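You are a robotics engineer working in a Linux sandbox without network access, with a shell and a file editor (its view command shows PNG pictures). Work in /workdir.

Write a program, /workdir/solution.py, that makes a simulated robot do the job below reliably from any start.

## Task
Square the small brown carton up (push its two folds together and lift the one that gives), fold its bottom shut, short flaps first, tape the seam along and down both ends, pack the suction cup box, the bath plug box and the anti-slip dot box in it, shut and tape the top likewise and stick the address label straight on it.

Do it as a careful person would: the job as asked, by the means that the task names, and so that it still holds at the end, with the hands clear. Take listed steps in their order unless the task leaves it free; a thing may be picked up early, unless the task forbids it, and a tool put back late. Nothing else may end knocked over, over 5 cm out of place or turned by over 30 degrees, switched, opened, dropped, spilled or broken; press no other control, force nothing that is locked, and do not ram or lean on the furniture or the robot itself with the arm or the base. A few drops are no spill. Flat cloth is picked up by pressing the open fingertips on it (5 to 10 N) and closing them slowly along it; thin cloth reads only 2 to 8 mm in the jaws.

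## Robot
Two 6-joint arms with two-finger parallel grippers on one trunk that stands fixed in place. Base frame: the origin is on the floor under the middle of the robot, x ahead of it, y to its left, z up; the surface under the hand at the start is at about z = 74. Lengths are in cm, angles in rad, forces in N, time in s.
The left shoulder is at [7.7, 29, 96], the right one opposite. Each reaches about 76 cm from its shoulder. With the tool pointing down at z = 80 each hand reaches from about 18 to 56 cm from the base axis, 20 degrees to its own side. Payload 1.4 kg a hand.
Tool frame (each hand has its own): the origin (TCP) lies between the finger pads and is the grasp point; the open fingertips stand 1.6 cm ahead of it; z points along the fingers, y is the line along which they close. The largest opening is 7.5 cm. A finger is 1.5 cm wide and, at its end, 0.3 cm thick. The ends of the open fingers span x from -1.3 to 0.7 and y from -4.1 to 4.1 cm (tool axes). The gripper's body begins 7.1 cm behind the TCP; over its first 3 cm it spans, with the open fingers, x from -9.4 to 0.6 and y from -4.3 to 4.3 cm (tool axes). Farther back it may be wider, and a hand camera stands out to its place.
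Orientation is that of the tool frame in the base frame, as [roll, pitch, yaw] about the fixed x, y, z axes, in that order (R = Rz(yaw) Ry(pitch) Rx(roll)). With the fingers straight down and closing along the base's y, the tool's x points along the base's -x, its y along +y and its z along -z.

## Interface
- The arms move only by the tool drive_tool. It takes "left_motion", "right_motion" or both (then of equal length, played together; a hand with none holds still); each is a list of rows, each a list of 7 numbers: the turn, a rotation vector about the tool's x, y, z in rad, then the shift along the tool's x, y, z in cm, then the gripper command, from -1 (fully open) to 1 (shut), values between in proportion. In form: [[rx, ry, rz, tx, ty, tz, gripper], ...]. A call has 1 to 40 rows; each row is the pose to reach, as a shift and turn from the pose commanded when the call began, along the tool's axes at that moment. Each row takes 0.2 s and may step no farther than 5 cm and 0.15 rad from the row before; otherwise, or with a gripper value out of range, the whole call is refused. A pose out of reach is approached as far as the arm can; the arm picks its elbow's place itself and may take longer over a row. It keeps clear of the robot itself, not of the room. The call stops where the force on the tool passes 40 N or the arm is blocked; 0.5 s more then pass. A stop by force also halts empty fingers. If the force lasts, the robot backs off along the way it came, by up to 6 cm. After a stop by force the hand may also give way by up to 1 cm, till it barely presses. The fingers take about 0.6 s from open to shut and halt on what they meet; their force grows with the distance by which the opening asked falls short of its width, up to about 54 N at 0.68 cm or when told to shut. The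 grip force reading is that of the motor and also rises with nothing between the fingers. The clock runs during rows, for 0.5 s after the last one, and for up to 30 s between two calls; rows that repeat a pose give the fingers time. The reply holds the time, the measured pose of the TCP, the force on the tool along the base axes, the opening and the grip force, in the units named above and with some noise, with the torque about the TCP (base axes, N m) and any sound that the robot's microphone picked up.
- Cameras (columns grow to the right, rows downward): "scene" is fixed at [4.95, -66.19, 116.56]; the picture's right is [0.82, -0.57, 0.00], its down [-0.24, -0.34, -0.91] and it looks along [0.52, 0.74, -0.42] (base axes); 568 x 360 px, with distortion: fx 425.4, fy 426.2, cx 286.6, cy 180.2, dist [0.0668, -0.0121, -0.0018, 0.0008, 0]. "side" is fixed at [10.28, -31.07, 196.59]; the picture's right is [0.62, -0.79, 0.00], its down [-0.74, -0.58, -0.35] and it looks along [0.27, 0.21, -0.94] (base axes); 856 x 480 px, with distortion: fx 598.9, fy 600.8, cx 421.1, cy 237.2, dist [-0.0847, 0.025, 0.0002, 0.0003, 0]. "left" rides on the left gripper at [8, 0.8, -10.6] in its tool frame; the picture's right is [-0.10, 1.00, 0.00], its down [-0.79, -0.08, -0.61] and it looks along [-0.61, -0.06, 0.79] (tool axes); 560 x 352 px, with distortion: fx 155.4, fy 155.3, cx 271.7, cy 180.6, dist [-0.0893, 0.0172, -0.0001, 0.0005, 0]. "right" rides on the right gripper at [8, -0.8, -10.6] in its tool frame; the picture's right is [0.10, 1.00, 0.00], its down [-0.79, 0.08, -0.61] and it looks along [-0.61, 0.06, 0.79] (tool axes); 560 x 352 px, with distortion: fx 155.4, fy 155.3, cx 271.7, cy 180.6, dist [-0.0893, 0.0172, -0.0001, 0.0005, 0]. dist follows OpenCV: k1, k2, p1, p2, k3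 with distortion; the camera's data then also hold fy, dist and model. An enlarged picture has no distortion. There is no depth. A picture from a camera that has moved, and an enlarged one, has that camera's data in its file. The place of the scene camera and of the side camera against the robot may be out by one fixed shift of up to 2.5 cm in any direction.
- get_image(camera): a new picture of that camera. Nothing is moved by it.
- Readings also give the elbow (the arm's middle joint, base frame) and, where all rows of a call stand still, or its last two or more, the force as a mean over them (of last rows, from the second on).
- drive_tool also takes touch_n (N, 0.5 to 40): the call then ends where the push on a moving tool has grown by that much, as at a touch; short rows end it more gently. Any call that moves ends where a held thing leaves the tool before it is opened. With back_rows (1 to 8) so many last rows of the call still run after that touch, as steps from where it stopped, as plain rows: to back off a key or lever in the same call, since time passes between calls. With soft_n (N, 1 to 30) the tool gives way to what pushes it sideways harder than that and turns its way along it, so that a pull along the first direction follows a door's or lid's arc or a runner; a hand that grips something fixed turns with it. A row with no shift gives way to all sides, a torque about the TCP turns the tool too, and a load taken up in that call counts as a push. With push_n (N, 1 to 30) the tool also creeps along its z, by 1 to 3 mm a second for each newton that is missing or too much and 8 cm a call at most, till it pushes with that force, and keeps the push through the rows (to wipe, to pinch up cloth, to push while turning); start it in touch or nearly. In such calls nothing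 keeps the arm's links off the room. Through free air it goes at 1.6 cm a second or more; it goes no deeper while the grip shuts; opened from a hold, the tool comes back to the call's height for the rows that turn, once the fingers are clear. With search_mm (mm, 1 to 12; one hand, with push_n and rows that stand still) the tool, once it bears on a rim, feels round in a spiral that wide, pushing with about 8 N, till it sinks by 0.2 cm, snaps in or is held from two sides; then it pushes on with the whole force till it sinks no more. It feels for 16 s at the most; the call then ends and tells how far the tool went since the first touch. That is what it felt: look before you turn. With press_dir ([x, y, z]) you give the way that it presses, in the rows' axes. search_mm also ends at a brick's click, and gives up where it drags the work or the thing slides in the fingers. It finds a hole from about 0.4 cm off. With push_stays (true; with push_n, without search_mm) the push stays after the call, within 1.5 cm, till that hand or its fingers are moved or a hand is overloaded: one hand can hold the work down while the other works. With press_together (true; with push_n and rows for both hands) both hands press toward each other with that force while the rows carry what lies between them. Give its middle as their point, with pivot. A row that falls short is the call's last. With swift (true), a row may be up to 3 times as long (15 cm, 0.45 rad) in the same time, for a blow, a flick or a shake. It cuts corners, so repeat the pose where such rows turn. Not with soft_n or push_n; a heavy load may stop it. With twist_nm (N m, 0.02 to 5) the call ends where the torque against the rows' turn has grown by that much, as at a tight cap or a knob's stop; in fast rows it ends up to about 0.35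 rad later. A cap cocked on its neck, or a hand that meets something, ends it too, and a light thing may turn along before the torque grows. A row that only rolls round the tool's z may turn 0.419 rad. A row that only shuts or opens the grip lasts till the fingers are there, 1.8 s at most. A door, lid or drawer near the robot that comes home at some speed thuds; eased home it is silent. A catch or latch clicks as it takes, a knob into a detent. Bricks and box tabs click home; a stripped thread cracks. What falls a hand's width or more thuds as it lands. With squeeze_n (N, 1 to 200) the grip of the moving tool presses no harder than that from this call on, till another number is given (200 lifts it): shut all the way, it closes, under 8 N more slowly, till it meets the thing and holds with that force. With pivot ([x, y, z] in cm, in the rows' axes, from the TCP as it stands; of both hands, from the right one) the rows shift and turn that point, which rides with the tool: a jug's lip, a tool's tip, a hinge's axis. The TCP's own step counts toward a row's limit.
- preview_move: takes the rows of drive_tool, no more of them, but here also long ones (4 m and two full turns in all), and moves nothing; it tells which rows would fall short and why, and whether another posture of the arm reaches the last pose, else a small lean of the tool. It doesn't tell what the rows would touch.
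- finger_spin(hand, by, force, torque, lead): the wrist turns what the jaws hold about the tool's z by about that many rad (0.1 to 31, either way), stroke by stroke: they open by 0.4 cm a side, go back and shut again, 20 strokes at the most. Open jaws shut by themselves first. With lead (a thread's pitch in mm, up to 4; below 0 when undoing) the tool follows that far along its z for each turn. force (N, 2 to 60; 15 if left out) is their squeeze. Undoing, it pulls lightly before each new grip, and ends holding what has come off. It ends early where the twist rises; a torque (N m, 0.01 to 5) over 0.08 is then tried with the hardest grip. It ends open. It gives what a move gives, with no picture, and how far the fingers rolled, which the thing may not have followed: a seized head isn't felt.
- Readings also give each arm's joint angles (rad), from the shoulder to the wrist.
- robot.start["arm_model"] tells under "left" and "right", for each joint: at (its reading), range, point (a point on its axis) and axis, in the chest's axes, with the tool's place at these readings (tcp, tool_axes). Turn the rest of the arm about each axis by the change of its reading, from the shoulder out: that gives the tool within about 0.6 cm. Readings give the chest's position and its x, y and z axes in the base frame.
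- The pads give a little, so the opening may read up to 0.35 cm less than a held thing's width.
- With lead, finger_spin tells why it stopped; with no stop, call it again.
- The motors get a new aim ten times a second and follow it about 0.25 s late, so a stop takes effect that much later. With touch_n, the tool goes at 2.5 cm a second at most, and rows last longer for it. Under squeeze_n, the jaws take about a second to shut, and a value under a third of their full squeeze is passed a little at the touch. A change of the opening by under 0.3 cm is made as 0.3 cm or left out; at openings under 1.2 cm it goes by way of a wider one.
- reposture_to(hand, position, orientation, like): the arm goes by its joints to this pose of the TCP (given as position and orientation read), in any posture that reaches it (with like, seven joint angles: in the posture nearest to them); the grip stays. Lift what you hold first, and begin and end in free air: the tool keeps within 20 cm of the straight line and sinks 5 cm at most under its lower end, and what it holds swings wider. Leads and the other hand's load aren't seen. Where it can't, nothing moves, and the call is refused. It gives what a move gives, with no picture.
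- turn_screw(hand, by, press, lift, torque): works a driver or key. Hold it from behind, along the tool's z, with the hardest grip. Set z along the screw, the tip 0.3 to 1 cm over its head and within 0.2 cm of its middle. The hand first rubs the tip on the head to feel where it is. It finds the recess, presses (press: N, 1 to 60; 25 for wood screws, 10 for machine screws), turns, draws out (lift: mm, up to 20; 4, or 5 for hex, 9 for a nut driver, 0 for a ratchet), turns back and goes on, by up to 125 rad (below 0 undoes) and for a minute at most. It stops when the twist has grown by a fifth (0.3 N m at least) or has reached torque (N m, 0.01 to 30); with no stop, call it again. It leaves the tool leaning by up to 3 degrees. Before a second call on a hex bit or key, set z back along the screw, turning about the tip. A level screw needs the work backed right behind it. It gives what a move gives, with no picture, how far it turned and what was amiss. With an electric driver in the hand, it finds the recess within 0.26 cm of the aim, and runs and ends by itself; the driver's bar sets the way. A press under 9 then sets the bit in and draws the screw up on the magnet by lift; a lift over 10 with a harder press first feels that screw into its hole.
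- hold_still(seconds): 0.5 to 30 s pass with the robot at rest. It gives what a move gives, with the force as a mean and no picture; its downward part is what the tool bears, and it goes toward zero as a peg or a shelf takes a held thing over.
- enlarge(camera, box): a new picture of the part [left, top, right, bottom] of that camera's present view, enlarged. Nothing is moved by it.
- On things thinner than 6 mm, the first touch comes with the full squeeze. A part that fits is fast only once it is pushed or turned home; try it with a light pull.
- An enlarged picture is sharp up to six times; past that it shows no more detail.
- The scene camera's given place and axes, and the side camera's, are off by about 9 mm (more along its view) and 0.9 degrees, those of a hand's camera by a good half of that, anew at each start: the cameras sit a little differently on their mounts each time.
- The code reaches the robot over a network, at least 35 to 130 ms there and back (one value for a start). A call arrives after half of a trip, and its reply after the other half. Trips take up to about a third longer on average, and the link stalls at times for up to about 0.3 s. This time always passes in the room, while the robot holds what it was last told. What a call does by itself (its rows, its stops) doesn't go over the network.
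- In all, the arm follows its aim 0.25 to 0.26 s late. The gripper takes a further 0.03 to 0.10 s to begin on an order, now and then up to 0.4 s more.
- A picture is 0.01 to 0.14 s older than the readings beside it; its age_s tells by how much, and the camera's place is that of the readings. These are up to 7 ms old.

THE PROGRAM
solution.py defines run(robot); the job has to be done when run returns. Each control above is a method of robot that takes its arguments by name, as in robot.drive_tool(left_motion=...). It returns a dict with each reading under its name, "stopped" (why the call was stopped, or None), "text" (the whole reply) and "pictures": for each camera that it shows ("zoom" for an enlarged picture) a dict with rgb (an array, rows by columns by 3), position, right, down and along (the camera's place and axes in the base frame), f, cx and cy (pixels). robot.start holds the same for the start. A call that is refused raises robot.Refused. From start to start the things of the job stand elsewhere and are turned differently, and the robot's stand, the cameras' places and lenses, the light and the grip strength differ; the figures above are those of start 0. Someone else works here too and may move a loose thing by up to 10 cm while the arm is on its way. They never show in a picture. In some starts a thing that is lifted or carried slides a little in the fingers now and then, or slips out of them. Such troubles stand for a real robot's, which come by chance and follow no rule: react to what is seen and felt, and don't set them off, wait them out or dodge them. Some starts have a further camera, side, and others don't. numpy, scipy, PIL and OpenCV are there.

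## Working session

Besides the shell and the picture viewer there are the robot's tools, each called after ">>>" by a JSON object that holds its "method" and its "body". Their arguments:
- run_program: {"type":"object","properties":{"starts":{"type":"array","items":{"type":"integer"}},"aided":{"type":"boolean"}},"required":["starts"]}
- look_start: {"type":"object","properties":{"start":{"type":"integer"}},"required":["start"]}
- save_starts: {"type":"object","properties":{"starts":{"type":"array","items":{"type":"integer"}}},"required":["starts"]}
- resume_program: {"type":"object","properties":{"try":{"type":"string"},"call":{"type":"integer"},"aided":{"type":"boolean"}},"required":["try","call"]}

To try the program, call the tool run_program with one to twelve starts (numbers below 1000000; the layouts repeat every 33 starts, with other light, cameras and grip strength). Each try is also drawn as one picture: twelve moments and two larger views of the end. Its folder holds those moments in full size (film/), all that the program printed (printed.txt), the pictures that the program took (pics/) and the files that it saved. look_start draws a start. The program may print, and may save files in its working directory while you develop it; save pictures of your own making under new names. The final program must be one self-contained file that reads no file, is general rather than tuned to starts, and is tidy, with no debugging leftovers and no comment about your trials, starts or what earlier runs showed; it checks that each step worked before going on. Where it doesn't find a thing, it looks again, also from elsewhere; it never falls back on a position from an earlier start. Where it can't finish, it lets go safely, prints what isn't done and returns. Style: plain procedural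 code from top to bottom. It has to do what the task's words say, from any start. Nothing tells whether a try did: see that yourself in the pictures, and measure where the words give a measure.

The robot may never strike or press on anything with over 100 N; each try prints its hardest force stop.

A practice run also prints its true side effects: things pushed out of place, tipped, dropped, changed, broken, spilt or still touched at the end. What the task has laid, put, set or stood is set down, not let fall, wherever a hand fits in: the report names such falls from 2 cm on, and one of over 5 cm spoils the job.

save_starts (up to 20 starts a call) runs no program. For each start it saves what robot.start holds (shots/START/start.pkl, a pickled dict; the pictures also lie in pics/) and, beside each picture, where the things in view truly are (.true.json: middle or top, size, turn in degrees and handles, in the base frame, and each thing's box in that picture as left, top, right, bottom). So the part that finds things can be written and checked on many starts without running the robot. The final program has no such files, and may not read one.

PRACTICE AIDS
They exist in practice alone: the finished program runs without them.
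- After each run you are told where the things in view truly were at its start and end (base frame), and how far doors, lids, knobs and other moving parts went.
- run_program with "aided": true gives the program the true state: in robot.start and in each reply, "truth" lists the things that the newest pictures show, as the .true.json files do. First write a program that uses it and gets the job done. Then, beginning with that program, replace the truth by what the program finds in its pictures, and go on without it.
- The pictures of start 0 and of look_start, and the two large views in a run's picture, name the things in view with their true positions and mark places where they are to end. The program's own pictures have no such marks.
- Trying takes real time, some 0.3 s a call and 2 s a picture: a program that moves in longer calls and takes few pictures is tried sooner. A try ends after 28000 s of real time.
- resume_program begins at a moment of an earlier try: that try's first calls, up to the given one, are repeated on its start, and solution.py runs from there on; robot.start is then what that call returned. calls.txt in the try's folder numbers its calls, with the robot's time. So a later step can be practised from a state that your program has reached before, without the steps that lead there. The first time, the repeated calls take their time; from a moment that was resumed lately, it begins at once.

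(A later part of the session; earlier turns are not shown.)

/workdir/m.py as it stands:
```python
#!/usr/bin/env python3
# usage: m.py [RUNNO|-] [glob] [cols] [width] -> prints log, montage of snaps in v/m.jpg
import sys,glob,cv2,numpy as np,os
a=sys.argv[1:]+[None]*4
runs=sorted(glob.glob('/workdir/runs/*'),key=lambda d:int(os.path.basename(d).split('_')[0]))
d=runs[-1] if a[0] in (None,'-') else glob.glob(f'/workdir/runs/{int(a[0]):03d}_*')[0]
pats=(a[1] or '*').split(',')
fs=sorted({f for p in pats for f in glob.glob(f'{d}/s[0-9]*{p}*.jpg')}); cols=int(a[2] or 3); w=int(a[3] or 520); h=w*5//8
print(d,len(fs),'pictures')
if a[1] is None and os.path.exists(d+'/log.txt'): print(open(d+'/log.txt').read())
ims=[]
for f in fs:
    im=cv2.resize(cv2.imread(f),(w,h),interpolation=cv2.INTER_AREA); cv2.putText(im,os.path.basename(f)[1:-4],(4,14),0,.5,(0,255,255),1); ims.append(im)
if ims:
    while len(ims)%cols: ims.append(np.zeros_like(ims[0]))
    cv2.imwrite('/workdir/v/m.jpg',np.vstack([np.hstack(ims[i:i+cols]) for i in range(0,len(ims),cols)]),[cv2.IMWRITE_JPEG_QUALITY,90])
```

```bash
cd /workdir && ./m.py | cut -c1-190; ./m.py - '*' 4 420
```

```text
/workdir/runs/053_start0 10 pictures
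      wall 92 | up FNLR   ?  -1   0  -0 | low  90  90   ?  91 | c [ 39.1 -15.8  86.7] y [ 0.51 -0.86  0.  ] z [-0. -0. -1.]
! topple (np.float64(0.5472039891502001), {'left': (1, (60, 15), (20, 42)), 'right': (-1, (0, 60), (0, 60))}, array([ 41., -10.,  60.]))
#129 t289 guide 0.00 L p[ 45.7 -10.   86.4] e[ 2.4  1.3 -0.6] a5.3 F[6 3 0] g0.0 R p[ 31.5 -20.3  88.2] e[-2.2 -0.5 -1.6] a5.7 F[-4 -3 -2] g0.0
      wall 92 | up FNLR   ?  -0   0  -0 | low  90  90  93  90 | c [ 38.9 -15.9  86.7] y [ 0.51 -0.86  0.  ] z [-0. -0. -1.]
#131 t292 guide 0.50 L p[45.1 -2.2 87.6] e[ 1.5  1.6 -1.1] a4.1 F[ 1  4 -1] g0.0 R p[ 36.4 -17.6  90.3] e[-1.2 -1.1 -1. ] a4.6 F[-3 -4  0] g0.0
      wall 92 | up FNLR   ?  -0   0  -0 | low  90  90  93  90 | c [ 40.7 -10.3  87.8] y [ 0.86 -0.51  0.01] z [-0.07 -0.13 -0.99]
#133 t295 guide 1.00 L p[43.8 -3.9 81.9] e[ 0.2  0.8 -0.3] a0.8 F[0 0 1] g0.0 R p[ 37.6 -15.3  95.7] e[-0.6 -0.5 -0.1] a2.0 F[1 0 0] g0.0
      wall 92 | up FNLR   ?  -0   0  -0 | low  90  90  92  90 | c [ 40.1 -10.7  88. ] y [ 0.87 -0.5   0.  ] z [-0.38 -0.65 -0.66]
#136 t299 down L p[44.1 -4.4 76.1] e[0.5 0.3 0.1] a1.0 F[ 0 -1  0] g0.0
      wall 92 | up FNLR   1  -0   0  -0 | low  90  90  91  90 | c [ 40.6 -10.1  81.8] y [ 0.9  -0.43  0.  ] z [-0.43 -0.9  -0.  ]
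#139 t302 down L p[47.1  1.4 76.2] e[ 0.  -0.   0.1] a0.3 F[-6  0  2] g0.0
      wall 92 | up FNLR   ?  -0   0  -0 | low  90  90  91  90 | c [ 40.6 -10.1  81.8] y [ 0.9  -0.43  0.  ] z [-0.43 -0.9  -0.  ]
      wall 92 | up FNLR  -0   ?  -0   0 | low  90  90  90  91 | c [ 40.6 -10.1  81.8] y [-0.9   0.43 -0.  ] z [-0.43 -0.9  -0.  ]
      believed - true [ 0.4  0.1 -4.5  0.   0.3  0.   0.   0. ]
== checkpoint lying call 141
! (1.0409978679221008, 'right', (0, -3.5, -15, 1), 15, ((0, 1, 0), 90, 41, -12, 45))
      wall 92 | up FNLR  -0   1  -0   ? | low  90  90  90  91 | c [ 40.6 -10.1  81.8] y [-0.9   0.43 -0.  ] z [-0.43 -0.9  -0.  ]
! pinch (1.0409978679221008, 'right', (0, -3.5, -15, 1), 15, ((0, 1, 0), 90, 41, -12, 45))
#146 t312 pinched R p[ 39.3 -21.1  91.7] e[0.4 0.  0.7] a1.1 F[ 1  0 -1] g0.3
#148 t317 set R p[48.9 -8.7 90.8] e[0.2 0.  0.6] a0.9 F[ 0  1 -1] g0.3
      wall 92 | up FNLR  -2   1  -0   0 | low  90  90  90  90 | c [ 41.  -11.3  79.8] y [-0.7   0.71 -0.01] z [-0.04 -0.04  1.  ]
      wall 92 | up FNLR  -0   1  -0   0 | low  90  90  90  90 | c [ 41.2 -11.3  79.2] y [-0.7   0.71 -0.  ] z [-0. -0.  1.]
      believed - true [-0.2 -0.7  0.4  0.   0.2 -1.1  0.   0. ]
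== checkpoint upright call 153
real time 83 s, calls 153, sim 322 s

/workdir/runs/053_start0 10 pictures
```

View /workdir/v/m.jpg

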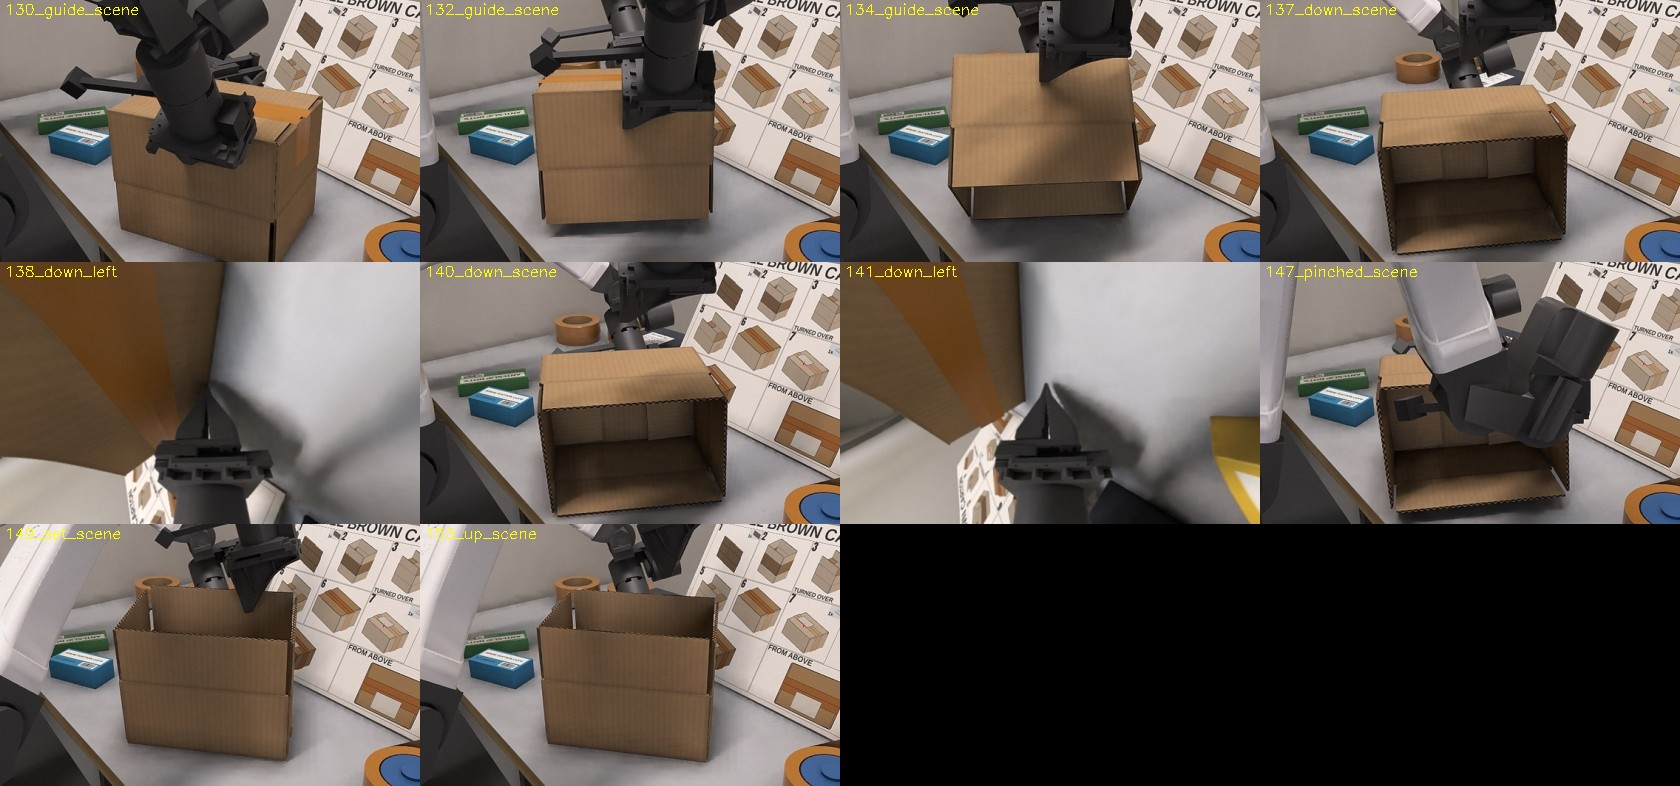

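```bash
cd /workdir && ls && wc -l src/*.py dev.py exp/*.py && cat src/00_base.py src/10_carton.py
```

```text
a.py
b.py
calib.py
dev.py
dry.py
dump.py
exp
fitk.py
k1.py
k10.py
k11.py
k12.py
k13.py
k14.py
k15.py
k16.py
k17.py
k18.py
k19.py
k2.py
k20.py
k3.py
k4.py
k5.py
k6.py
k7.py
k8.py
k9.py
lab.py
m.py
old
pics
r.py
runs
shots
solution.py
src
start0
top.py
v
vis.py
   304 src/00_base.py
   109 src/10_carton.py
   163 src/20_clear.py
   213 src/30_sight.py
   154 src/40_fold.py
   143 src/50_turn.py
   103 src/60_tape.py
   185 dev.py
    40 exp/_fold.py
    17 exp/_gun.py
    21 exp/c1.py
    26 exp/e1.py
    28 exp/e2.py
    18 exp/e3.py
    14 exp/e4.py
    20 exp/e5.py
    21 exp/e6.py
    28 exp/e7.py
    23 exp/e8.py
    22 exp/e9.py
    20 exp/f1.py
    14 exp/f2.py
     7 exp/f3.py
     5 exp/f4.py
    18 exp/g1.py
    45 exp/g2.py
    49 exp/g3.py
    42 exp/g4.py
    18 exp/h1.py
    14 exp/h2.py
    17 exp/h3.py
    15 exp/h4.py
    23 exp/h5.py
    21 exp/h6.py
    27 exp/h7.py
     7 exp/i1.py
    17 exp/i2.py
    32 exp/i3.py
    23 exp/i4.py
    13 exp/j1.py
    20 exp/p1.py
    29 exp/s1.py
    34 exp/s2.py
    33 exp/s3.py
    21 exp/s4.py
    31 exp/s5.py
    32 exp/t1.py
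    26 exp/t2.py
  2305 total
"""Erect, tape, pack, shut and label a small carton with two arms."""
import math
import re
from itertools import product

import cv2
import numpy as np
from scipy.optimize import least_squares
from scipy.spatial.transform import Rotation

HANDS = ("left", "right")
OPEN, SHUT = -1.0, 1.0
UP = np.array([0.0, 0.0, 1.0])
S = {}  # all that is known about the robot and the room in this run


class Failed(Exception):
    """A step could not be done."""


# ---------------------------------------------------------------- geometry

def vec(*values):
    return np.array(values, float)


def unit(v):
    v = np.asarray(v, float)
    return v / np.linalg.norm(v)


def cross(a, b):
    return np.array([a[1] * b[2] - a[2] * b[1], a[2] * b[0] - a[0] * b[2], a[0] * b[1] - a[1] * b[0]])


def wrap(angle, period=360.0):
    return (angle + period / 2) % period - period / 2


def turn(axis, degrees):
    """Rotation matrix about an axis."""
    return cv2.Rodrigues(unit(axis) * math.radians(degrees))[0]


def rotvec(R):
    return Rotation.from_matrix(R).as_rotvec()


def frame(R=None, p=(0, 0, 0)):
    T = np.eye(4)
    if R is not None:
        T[:3, :3] = R
    T[:3, 3] = p
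    return T


def inv(T):
    return frame(T[:3, :3].T, -T[:3, :3].T @ T[:3, 3])


def at(T, points):
    return np.asarray(points, float) @ T[:3, :3].T + T[:3, 3]


def shifted(T, by):
    return frame(T[:3, :3], T[:3, 3] + by)


def turned(T, point, axis, degrees):
    R = turn(axis, degrees)
    return frame(R @ T[:3, :3], point + R @ (T[:3, 3] - point))


def blend(A, B, t):
    R = A[:3, :3] @ cv2.Rodrigues(rotvec(A[:3, :3].T @ B[:3, :3]) * t)[0]
    return frame(R, A[:3, 3] + t * (B[:3, 3] - A[:3, 3]))


def apart(A, B):
    """Distance in cm and angle in rad between two poses."""
    c = (np.trace(A[:3, :3].T @ B[:3, :3]) - 1) / 2
    return np.linalg.norm(A[:3, 3] - B[:3, 3]), math.acos(min(1.0, max(-1.0, c)))


def tool(point, z, x, local=(0, 0, 0)):
    """Tool pose with the fingers along z, its x axis toward x and the tool's point `local` at `point`."""
    z = unit(z)
    x = unit(np.asarray(x, float) - z * (z @ np.asarray(x, float)))
    R = np.column_stack([x, cross(z, x), z])
    return frame(R, np.asarray(point, float) - R @ np.asarray(local, float))


# ---------------------------------------------------------------- the arms

ARM_BASE = {"left": vec(6, 30, 96), "right": vec(6, -30, 96)}
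UPPER_ARM, FOREARM, WRIST_LINK = 26.4, 25.23, 7.4
WRIST = vec(-4.4, 0, -16.63)
TIP = vec(0, 0, 1.6)
AS_READ = np.zeros(9)
STIFFNESS = vec(76, 76, 80, 12.5, 10.3, 10)  # N m a rad
JOINT_PLAY = np.radians([0.22, 0.7, 0.7, 0.6, 0.5, 0.45])  # by so much a joint trails its command
JOINT_LOW = vec(-2.55, -1.536, 0.035, -1.536, -1.536, -2.059)
JOINT_HIGH = vec(2.55, 2.059, 3.054, 1.536, 1.536, 2.059)


def joints(hand, T, skew=None):
    """Joint readings (heading, shoulder, elbow, pitch, side tilt, roll) for a tool pose, or None.

    An arm's skew is what its joints truly stand at beyond their readings, and the shift of its base."""
    skew = S["skew"][hand] if skew is None else skew
    w = T[:3, :3] @ WRIST + T[:3, 3] - ARM_BASE[hand] - skew[6:]
    heading = math.atan2(w[1], w[0])
    out = vec(math.cos(heading), math.sin(heading), 0)
    side = vec(-out[1], out[0], 0)
    z = T[:3, 2]
    tilt = math.asin(min(1.0, max(-1.0, z @ side)))
    slope = math.atan2(z[2], z @ out)
    r = w @ out - 2.0 - WRIST_LINK * math.cos(slope)
    h = w[2] - WRIST_LINK * math.sin(slope)
    d = math.hypot(r, h)
    c = (d * d - UPPER_ARM ** 2 - FOREARM ** 2) / (2 * UPPER_ARM * FOREARM)
    if abs(c) > 1:
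        return None
    bend = math.acos(c)
    rise = math.atan2(h, r) + math.atan2(FOREARM * math.sin(bend), UPPER_ARM + FOREARM * math.cos(bend))
    shoulder = math.pi / 2 - rise
    elbow = 1.811 - shoulder - (rise - bend)
    pitch = wrap(math.pi / 2 - shoulder - elbow - slope, 2 * math.pi)
    x0 = out * math.sin(slope) - UP * math.cos(slope)
    roll = math.atan2(T[:3, 0] @ cross(z, x0), T[:3, 0] @ x0)
    return vec(heading, shoulder, elbow, pitch, tilt, roll) - skew[:6]


def reached(hand, T):
    q = joints(hand, T)
    if q is None:
        raise Failed("a pose is out of the %s arm's reach" % hand)
    return q


def arm_chain(hand, q, skew=None):
    """Tool pose and the points shoulder, elbow, pitch joint and wrist for joint readings."""
    skew = S["skew"][hand] if skew is None else skew
    q = q + skew[:6]
    out = vec(math.cos(q[0]), math.sin(q[0]), 0)
    side = vec(-out[1], out[0], 0)
    slopes = (math.pi / 2 - q[1], 1.811 - q[1] - q[2], math.pi / 2 - q[1] - q[2] - q[3])
    points = [ARM_BASE[hand] + skew[6:] + 2.0 * out]
    for length, slope in zip((UPPER_ARM, FOREARM, WRIST_LINK), slopes):
        d = out * math.cos(slope) + UP * math.sin(slope)
        points.append(points[-1] + length * d)
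    z = d * math.cos(q[4]) + side * math.sin(q[4])
    x0 = out * math.sin(slope) - UP * math.cos(slope)
    return tool(points[-1], z, x0 * math.cos(q[5]) + cross(z, x0) * math.sin(q[5]), WRIST), points


def slack(hand, T):
    """How far, in rad, the arm stays from its limits at a tool pose; negative when out of reach."""
    q = joints(hand, T)
    if q is None:
        return -1.0
    return float(min((q - JOINT_LOW).min(), (JOINT_HIGH - q).min(), q[2] - 0.45, 2.9 - q[2]))


def bearing(hand, T, force, point=TIP, torque=(0, 0, 0)):
    """The pose to command so that the soft arm stands at T while its `point` pushes with `force` (N)."""
    q = reached(hand, T)
    load = np.zeros(6)
    for i in range(6):
        U = arm_chain(hand, q + 1e-4 * np.eye(6)[i])[0]
        spin = U[:3, :3] @ T[:3, :3].T
        load[i] = (at(U, point) - at(T, point)) @ force / 1e-2 + vec(spin[2, 1], spin[0, 2], spin[1, 0]) @ torque / 1e-4
    return arm_chain(hand, np.clip(q + load / STIFFNESS, JOINT_LOW + 0.01, JOINT_HIGH - 0.01))[0]


def note(reply):
    """Keep the readings of a reply."""
    for hand in HANDS:
        if hand + "_position" in reply:
            R = Rotation.from_euler("xyz", reply[hand + "_orientation"]).as_matrix()
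            S["read"][hand] = frame(R, reply[hand + "_position"])
            q = joints(hand, S["read"][hand], AS_READ)
            S["pose"][hand] = S["read"][hand] if q is None else arm_chain(hand, q)[0]
            S["force"][hand] = np.array(reply[hand + "_ft_force"], float)
            S["gap"][hand] = float(reply[hand + "_finger_gap"])
    return reply


def skew_for(hand, offsets, shift):
    """The skew for joint offsets in degrees; with no further shift the readings hold in the middle of the arm's work."""
    work = tool((38, ARM_BASE[hand][1] * 2 / 3, 80), -UP, (-1, 0, 0))
    skew = np.r_[np.radians(offsets), 0, 0, 0]
    skew[6:] = work[:3, 3] - arm_chain(hand, joints(hand, work, AS_READ), skew)[0][:3, 3] + shift
    return skew


def set_skew(hand, skew):
    for kept in (S["pose"], S["aim"]):
        kept[hand] = arm_chain(hand, reached(hand, kept[hand]), skew)[0]
    S["skew"][hand] = skew


def gap_command(cm):
    return 1.0 - 2.0 * min(max(cm, 0.0), 7.5) / 7.5


def line(A, B, cm=2.5, rad=0.11, least=1):
    """Poses from A (left out) to B in even steps."""
    d, a = apart(A, B)
    n = max(least, math.ceil(d / cm - 1e-6), math.ceil(a / rad - 1e-6))
    return [blend(A, B, (i + 1) / n) for i in range(n)]


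def through(start, poses, cm=2.5, rad=0.11):
    path = []
    for T in poses:
        path += line(path[-1] if path else start, T, cm, rad)
    return path


def ahead_of_friction(hand, path):
    """The poses to command for a path: each joint is led by as much as its friction makes it trail."""
    sent, last = [], joints(hand, S["aim"][hand])
    for T in path:
        q = joints(hand, T)
        if q is not None and last is not None:
            S["lead"][hand] = np.clip(S["lead"][hand] + 4 * (q - last) / JOINT_PLAY, -1, 1)
            T = arm_chain(hand, np.clip(q + S["lead"][hand] * S["play"][hand], JOINT_LOW + 0.005, JOINT_HIGH - 0.005), AS_READ)[0]
        sent.append(T)
        last = q
    return sent


def drive(robot, paths, grips=None, **options):
    """Play lists of tool poses, one a row, given in the base frame for one hand or both."""
    S["grip"].update(grips or {})
    count = max(len(p) for p in paths.values())
    rows = {hand: [S["sent"][hand]] for hand in paths}
    for poses in zip(*[ahead_of_friction(hand, path + path[-1:] * (count - len(path))) for hand, path in paths.items()]):
        parts = max(len(line(rows[hand][-1], T, 4.9, 0.148)) for hand, T in zip(paths, poses))
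        for hand, T in zip(paths, poses):
            rows[hand] += line(rows[hand][-1], T, 4.9, 0.148, parts)
    first = 1
    while first < len(rows[hand]):
        motions = {}
        for hand in paths:
            steps = [inv(S["sent"][hand]) @ T for T in rows[hand][first:first + 40]]
            motions[hand + "_motion"] = [[float(v) for v in (*rotvec(D[:3, :3]), *D[:3, 3], S["grip"][hand])] for D in steps]
        reply = note(robot.drive_tool(**motions, **options))
        cut_short = reply["stopped"] or "out of reach" in reply["text"]
        for hand in paths:
            S["aim"][hand] = S["pose"][hand].copy() if cut_short else paths[hand][-1]
            S["sent"][hand] = S["read"][hand].copy() if cut_short else rows[hand][:first + 40][-1]
            S["lead"][hand] *= not cut_short
        slipped = re.search(r"row (\d+) \((\w+) hand\): the held thing left", reply["text"])
        if slipped and slipped[2] not in S["load"]:
            first = min(first + int(slipped[1]), len(rows[hand]) - 1)
            parts = max(len(line(S["sent"][hand], rows[hand][first], 2.0, 0.1)) for hand in paths)
            rows = {hand: [None] + line(S["sent"][hand], rows[hand][first], 2.0, 0.1, parts) + rows[hand][first + 1:] for hand in paths}
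            first = 1
        elif cut_short:
            break
        else:
            first += 40
    return reply


def move(robot, hand, *poses, cm=2.5, rad=0.11, grip=None, **options):
    path = through(S["aim"][hand], poses, cm, rad)
    return drive(robot, {hand: path}, None if grip is None else {hand: grip}, **options)


def move_both(robot, left, right, cm=2.5, rad=0.11, **options):
    """Take both hands through their lists of poses in step."""
    paths = {hand: [S["aim"][hand]] for hand in HANDS}
    for goals in zip(left, right):
        count = max(len(line(paths[hand][-1], T, cm, rad)) for hand, T in zip(HANDS, goals))
        for hand, T in zip(HANDS, goals):
            paths[hand] += line(paths[hand][-1], T, cm, rad, count)
    return drive(robot, {hand: path[1:] for hand, path in paths.items()}, **options)


def set_grip(robot, hand, value, rows=3, **options):
    return drive(robot, {hand: [S["aim"][hand]] * rows}, {hand: value}, **options)


def joint_path(hand, A, B, cm=4.0, rad=0.14):
    """Poses from A to B along a straight line in joint space."""
    a, b = reached(hand, A), reached(hand, B)
    n = 1
    while True:
        path = [arm_chain(hand, a + (b - a) * (i + 1) / n)[0] for i in range(n)]
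        steps = np.array([apart(P, Q) for P, Q in zip([A] + path, path)])
        worst = max(steps[:, 0].max() / cm, steps[:, 1].max() / rad)
        if worst <= 1:
            return path
        n = max(n + 1, int(n * worst))


def begin(robot):
    S.clear()
    S.update(read={}, pose={}, force={}, gap={}, load={}, things={}, grip=dict.fromkeys(HANDS, OPEN), skew=dict.fromkeys(HANDS, AS_READ))
    note(robot.start)
    S.update(aim=dict(S["pose"]), sent=dict(S["read"]), lead={hand: np.zeros(6) for hand in HANDS}, play=dict.fromkeys(HANDS, JOINT_PLAY))
# ---------------------------------------------------------------- the things on the table
# A thing is a set of coloured blocks (pose, half sizes, colour) that depends on a few numbers, first of all x, y and turn.

TABLE = 74.0


def sin(degrees):
    return math.sin(math.radians(degrees))


def cos(degrees):
    return math.cos(math.radians(degrees))


def yaw_of(v):
    return math.degrees(math.atan2(v[1], v[0]))


def block(T, size, kind=""):
    return T, np.asarray(size, float) / 2, kind


def disc(T, radius, height, kind):
    """A twelve-sided stand-in for a cylinder."""
    return [block(T @ frame(turn(UP, a)), (1.977 * radius, 0.53 * radius, height), kind) for a in range(0, 180, 30)]


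def on_table(numbers, height=0.0):
    return frame(turn(UP, numbers[2]), (numbers[0], numbers[1], TABLE + height))


def add_thing(name, shape, numbers):
    S["things"][name] = dict(shape=shape, numbers=np.array(numbers, float))


def numbers_of(name):
    return S["things"][name]["numbers"]


def parts_of(name, numbers=None):
    return S["things"][name]["shape"](numbers_of(name) if numbers is None else numbers)


GOODS = {"suction cup box": ("blue", (10, 5.2, 3.6)), "bath plug box": ("yellow", (7.5, 5.5, 3)), "anti-slip dot box": ("green", (13, 4.5, 2.6))}


def goods_shape(name):
    kind, size = GOODS[name]
    return lambda numbers: [block(on_table(numbers, size[2] / 2), size, kind)]


# The carton's frame: origin in the middle of the tube, z toward the end that is worked on next, x toward the long wall
# that is the far one when it stands. Its numbers: x, y, turn, the angle of its corners and those of the upper flaps.

LONG, WIDE, HIGH, FLAP, CARD = 22.0, 15.0, 10.1, 7.6, 0.35
FAR, NEAR, LEFT, RIGHT = SIDES = range(4)
STANDING, LYING, UPSIDE_DOWN = np.eye(3), turn((0, 1, 0), -90), turn((1, 0, 0), 180)


def wall(side, theta):
    """Middle of a wall, its direction round the tube, its outward normal, half its length and half its height."""
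    across, sign = vec(sin(theta), -cos(theta), 0), 1 if side in (FAR, LEFT) else -1
    if side in (FAR, NEAR):
        normal = vec(sign, 0, 0)
        return sign * across * WIDE / 2 + normal * CARD / 2, vec(0, 1, 0), normal, LONG / 2, HIGH / 2
    normal = sign * vec(cos(theta), sin(theta), 0)
    return vec(0, sign * LONG / 2, 0) + normal * CARD / 2, across, normal, WIDE / 2, HIGH / 2 - CARD


def flap(side, theta, angle, end=1):
    """Middle of a flap's hinge, the hinge's direction, the flap's direction, its outward normal and half its width."""
    middle, along, normal, half, high = wall(side, theta)
    out = UP * end
    return middle + out * high, along, out * cos(angle) - normal * sin(angle), normal * cos(angle) + out * sin(angle), half - 0.45


def carton_blocks(C, theta, angles=(0, 0, 0, 0), without=None):
    blocks = []
    for side in SIDES:
        middle, along, normal, half, high = wall(side, theta)
        blocks.append(block(C @ frame(np.column_stack([along, normal, cross(along, normal)]), middle), (2 * (half + CARD), CARD, 2 * high), "card"))
        for end, angle in [(-1, S["lower flaps"])] + [(1, angles[side])] * (side != without):
            hinge, along, out, normal, half = flap(side, theta, angle, end)
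            blocks.append(block(C @ frame(np.column_stack([along, out, cross(along, out)]), hinge + out * FLAP / 2), (2 * half, FLAP, CARD), "card"))
    return blocks


def carton_corners(theta):
    low = HIGH / 2 + (CARD / 2 if S["lower flaps"] else FLAP)
    return np.array([(x * (WIDE / 2 * sin(theta) + CARD), y * (LONG / 2 + CARD) - x * WIDE / 2 * cos(theta), z)
                     for x in (-1, 1) for y in (-1, 1) for z in (-low, HIGH / 2 + FLAP)])


def resting(R, place, theta, hover=0.0):
    """The carton's frame with its lowest corner on the table."""
    return frame(R, (place[0], place[1], TABLE + hover - (carton_corners(theta) @ R[2]).min()))


def carton_frame(numbers):
    return resting(turn(UP, numbers[2]) @ S["posture"], numbers, numbers[3])


def carton_shape(numbers):
    return carton_blocks(carton_frame(numbers), numbers[3], numbers[4:])


def carton():
    """The carton's frame and the angle of its corners."""
    return carton_frame(numbers_of("carton")), numbers_of("carton")[3]
```

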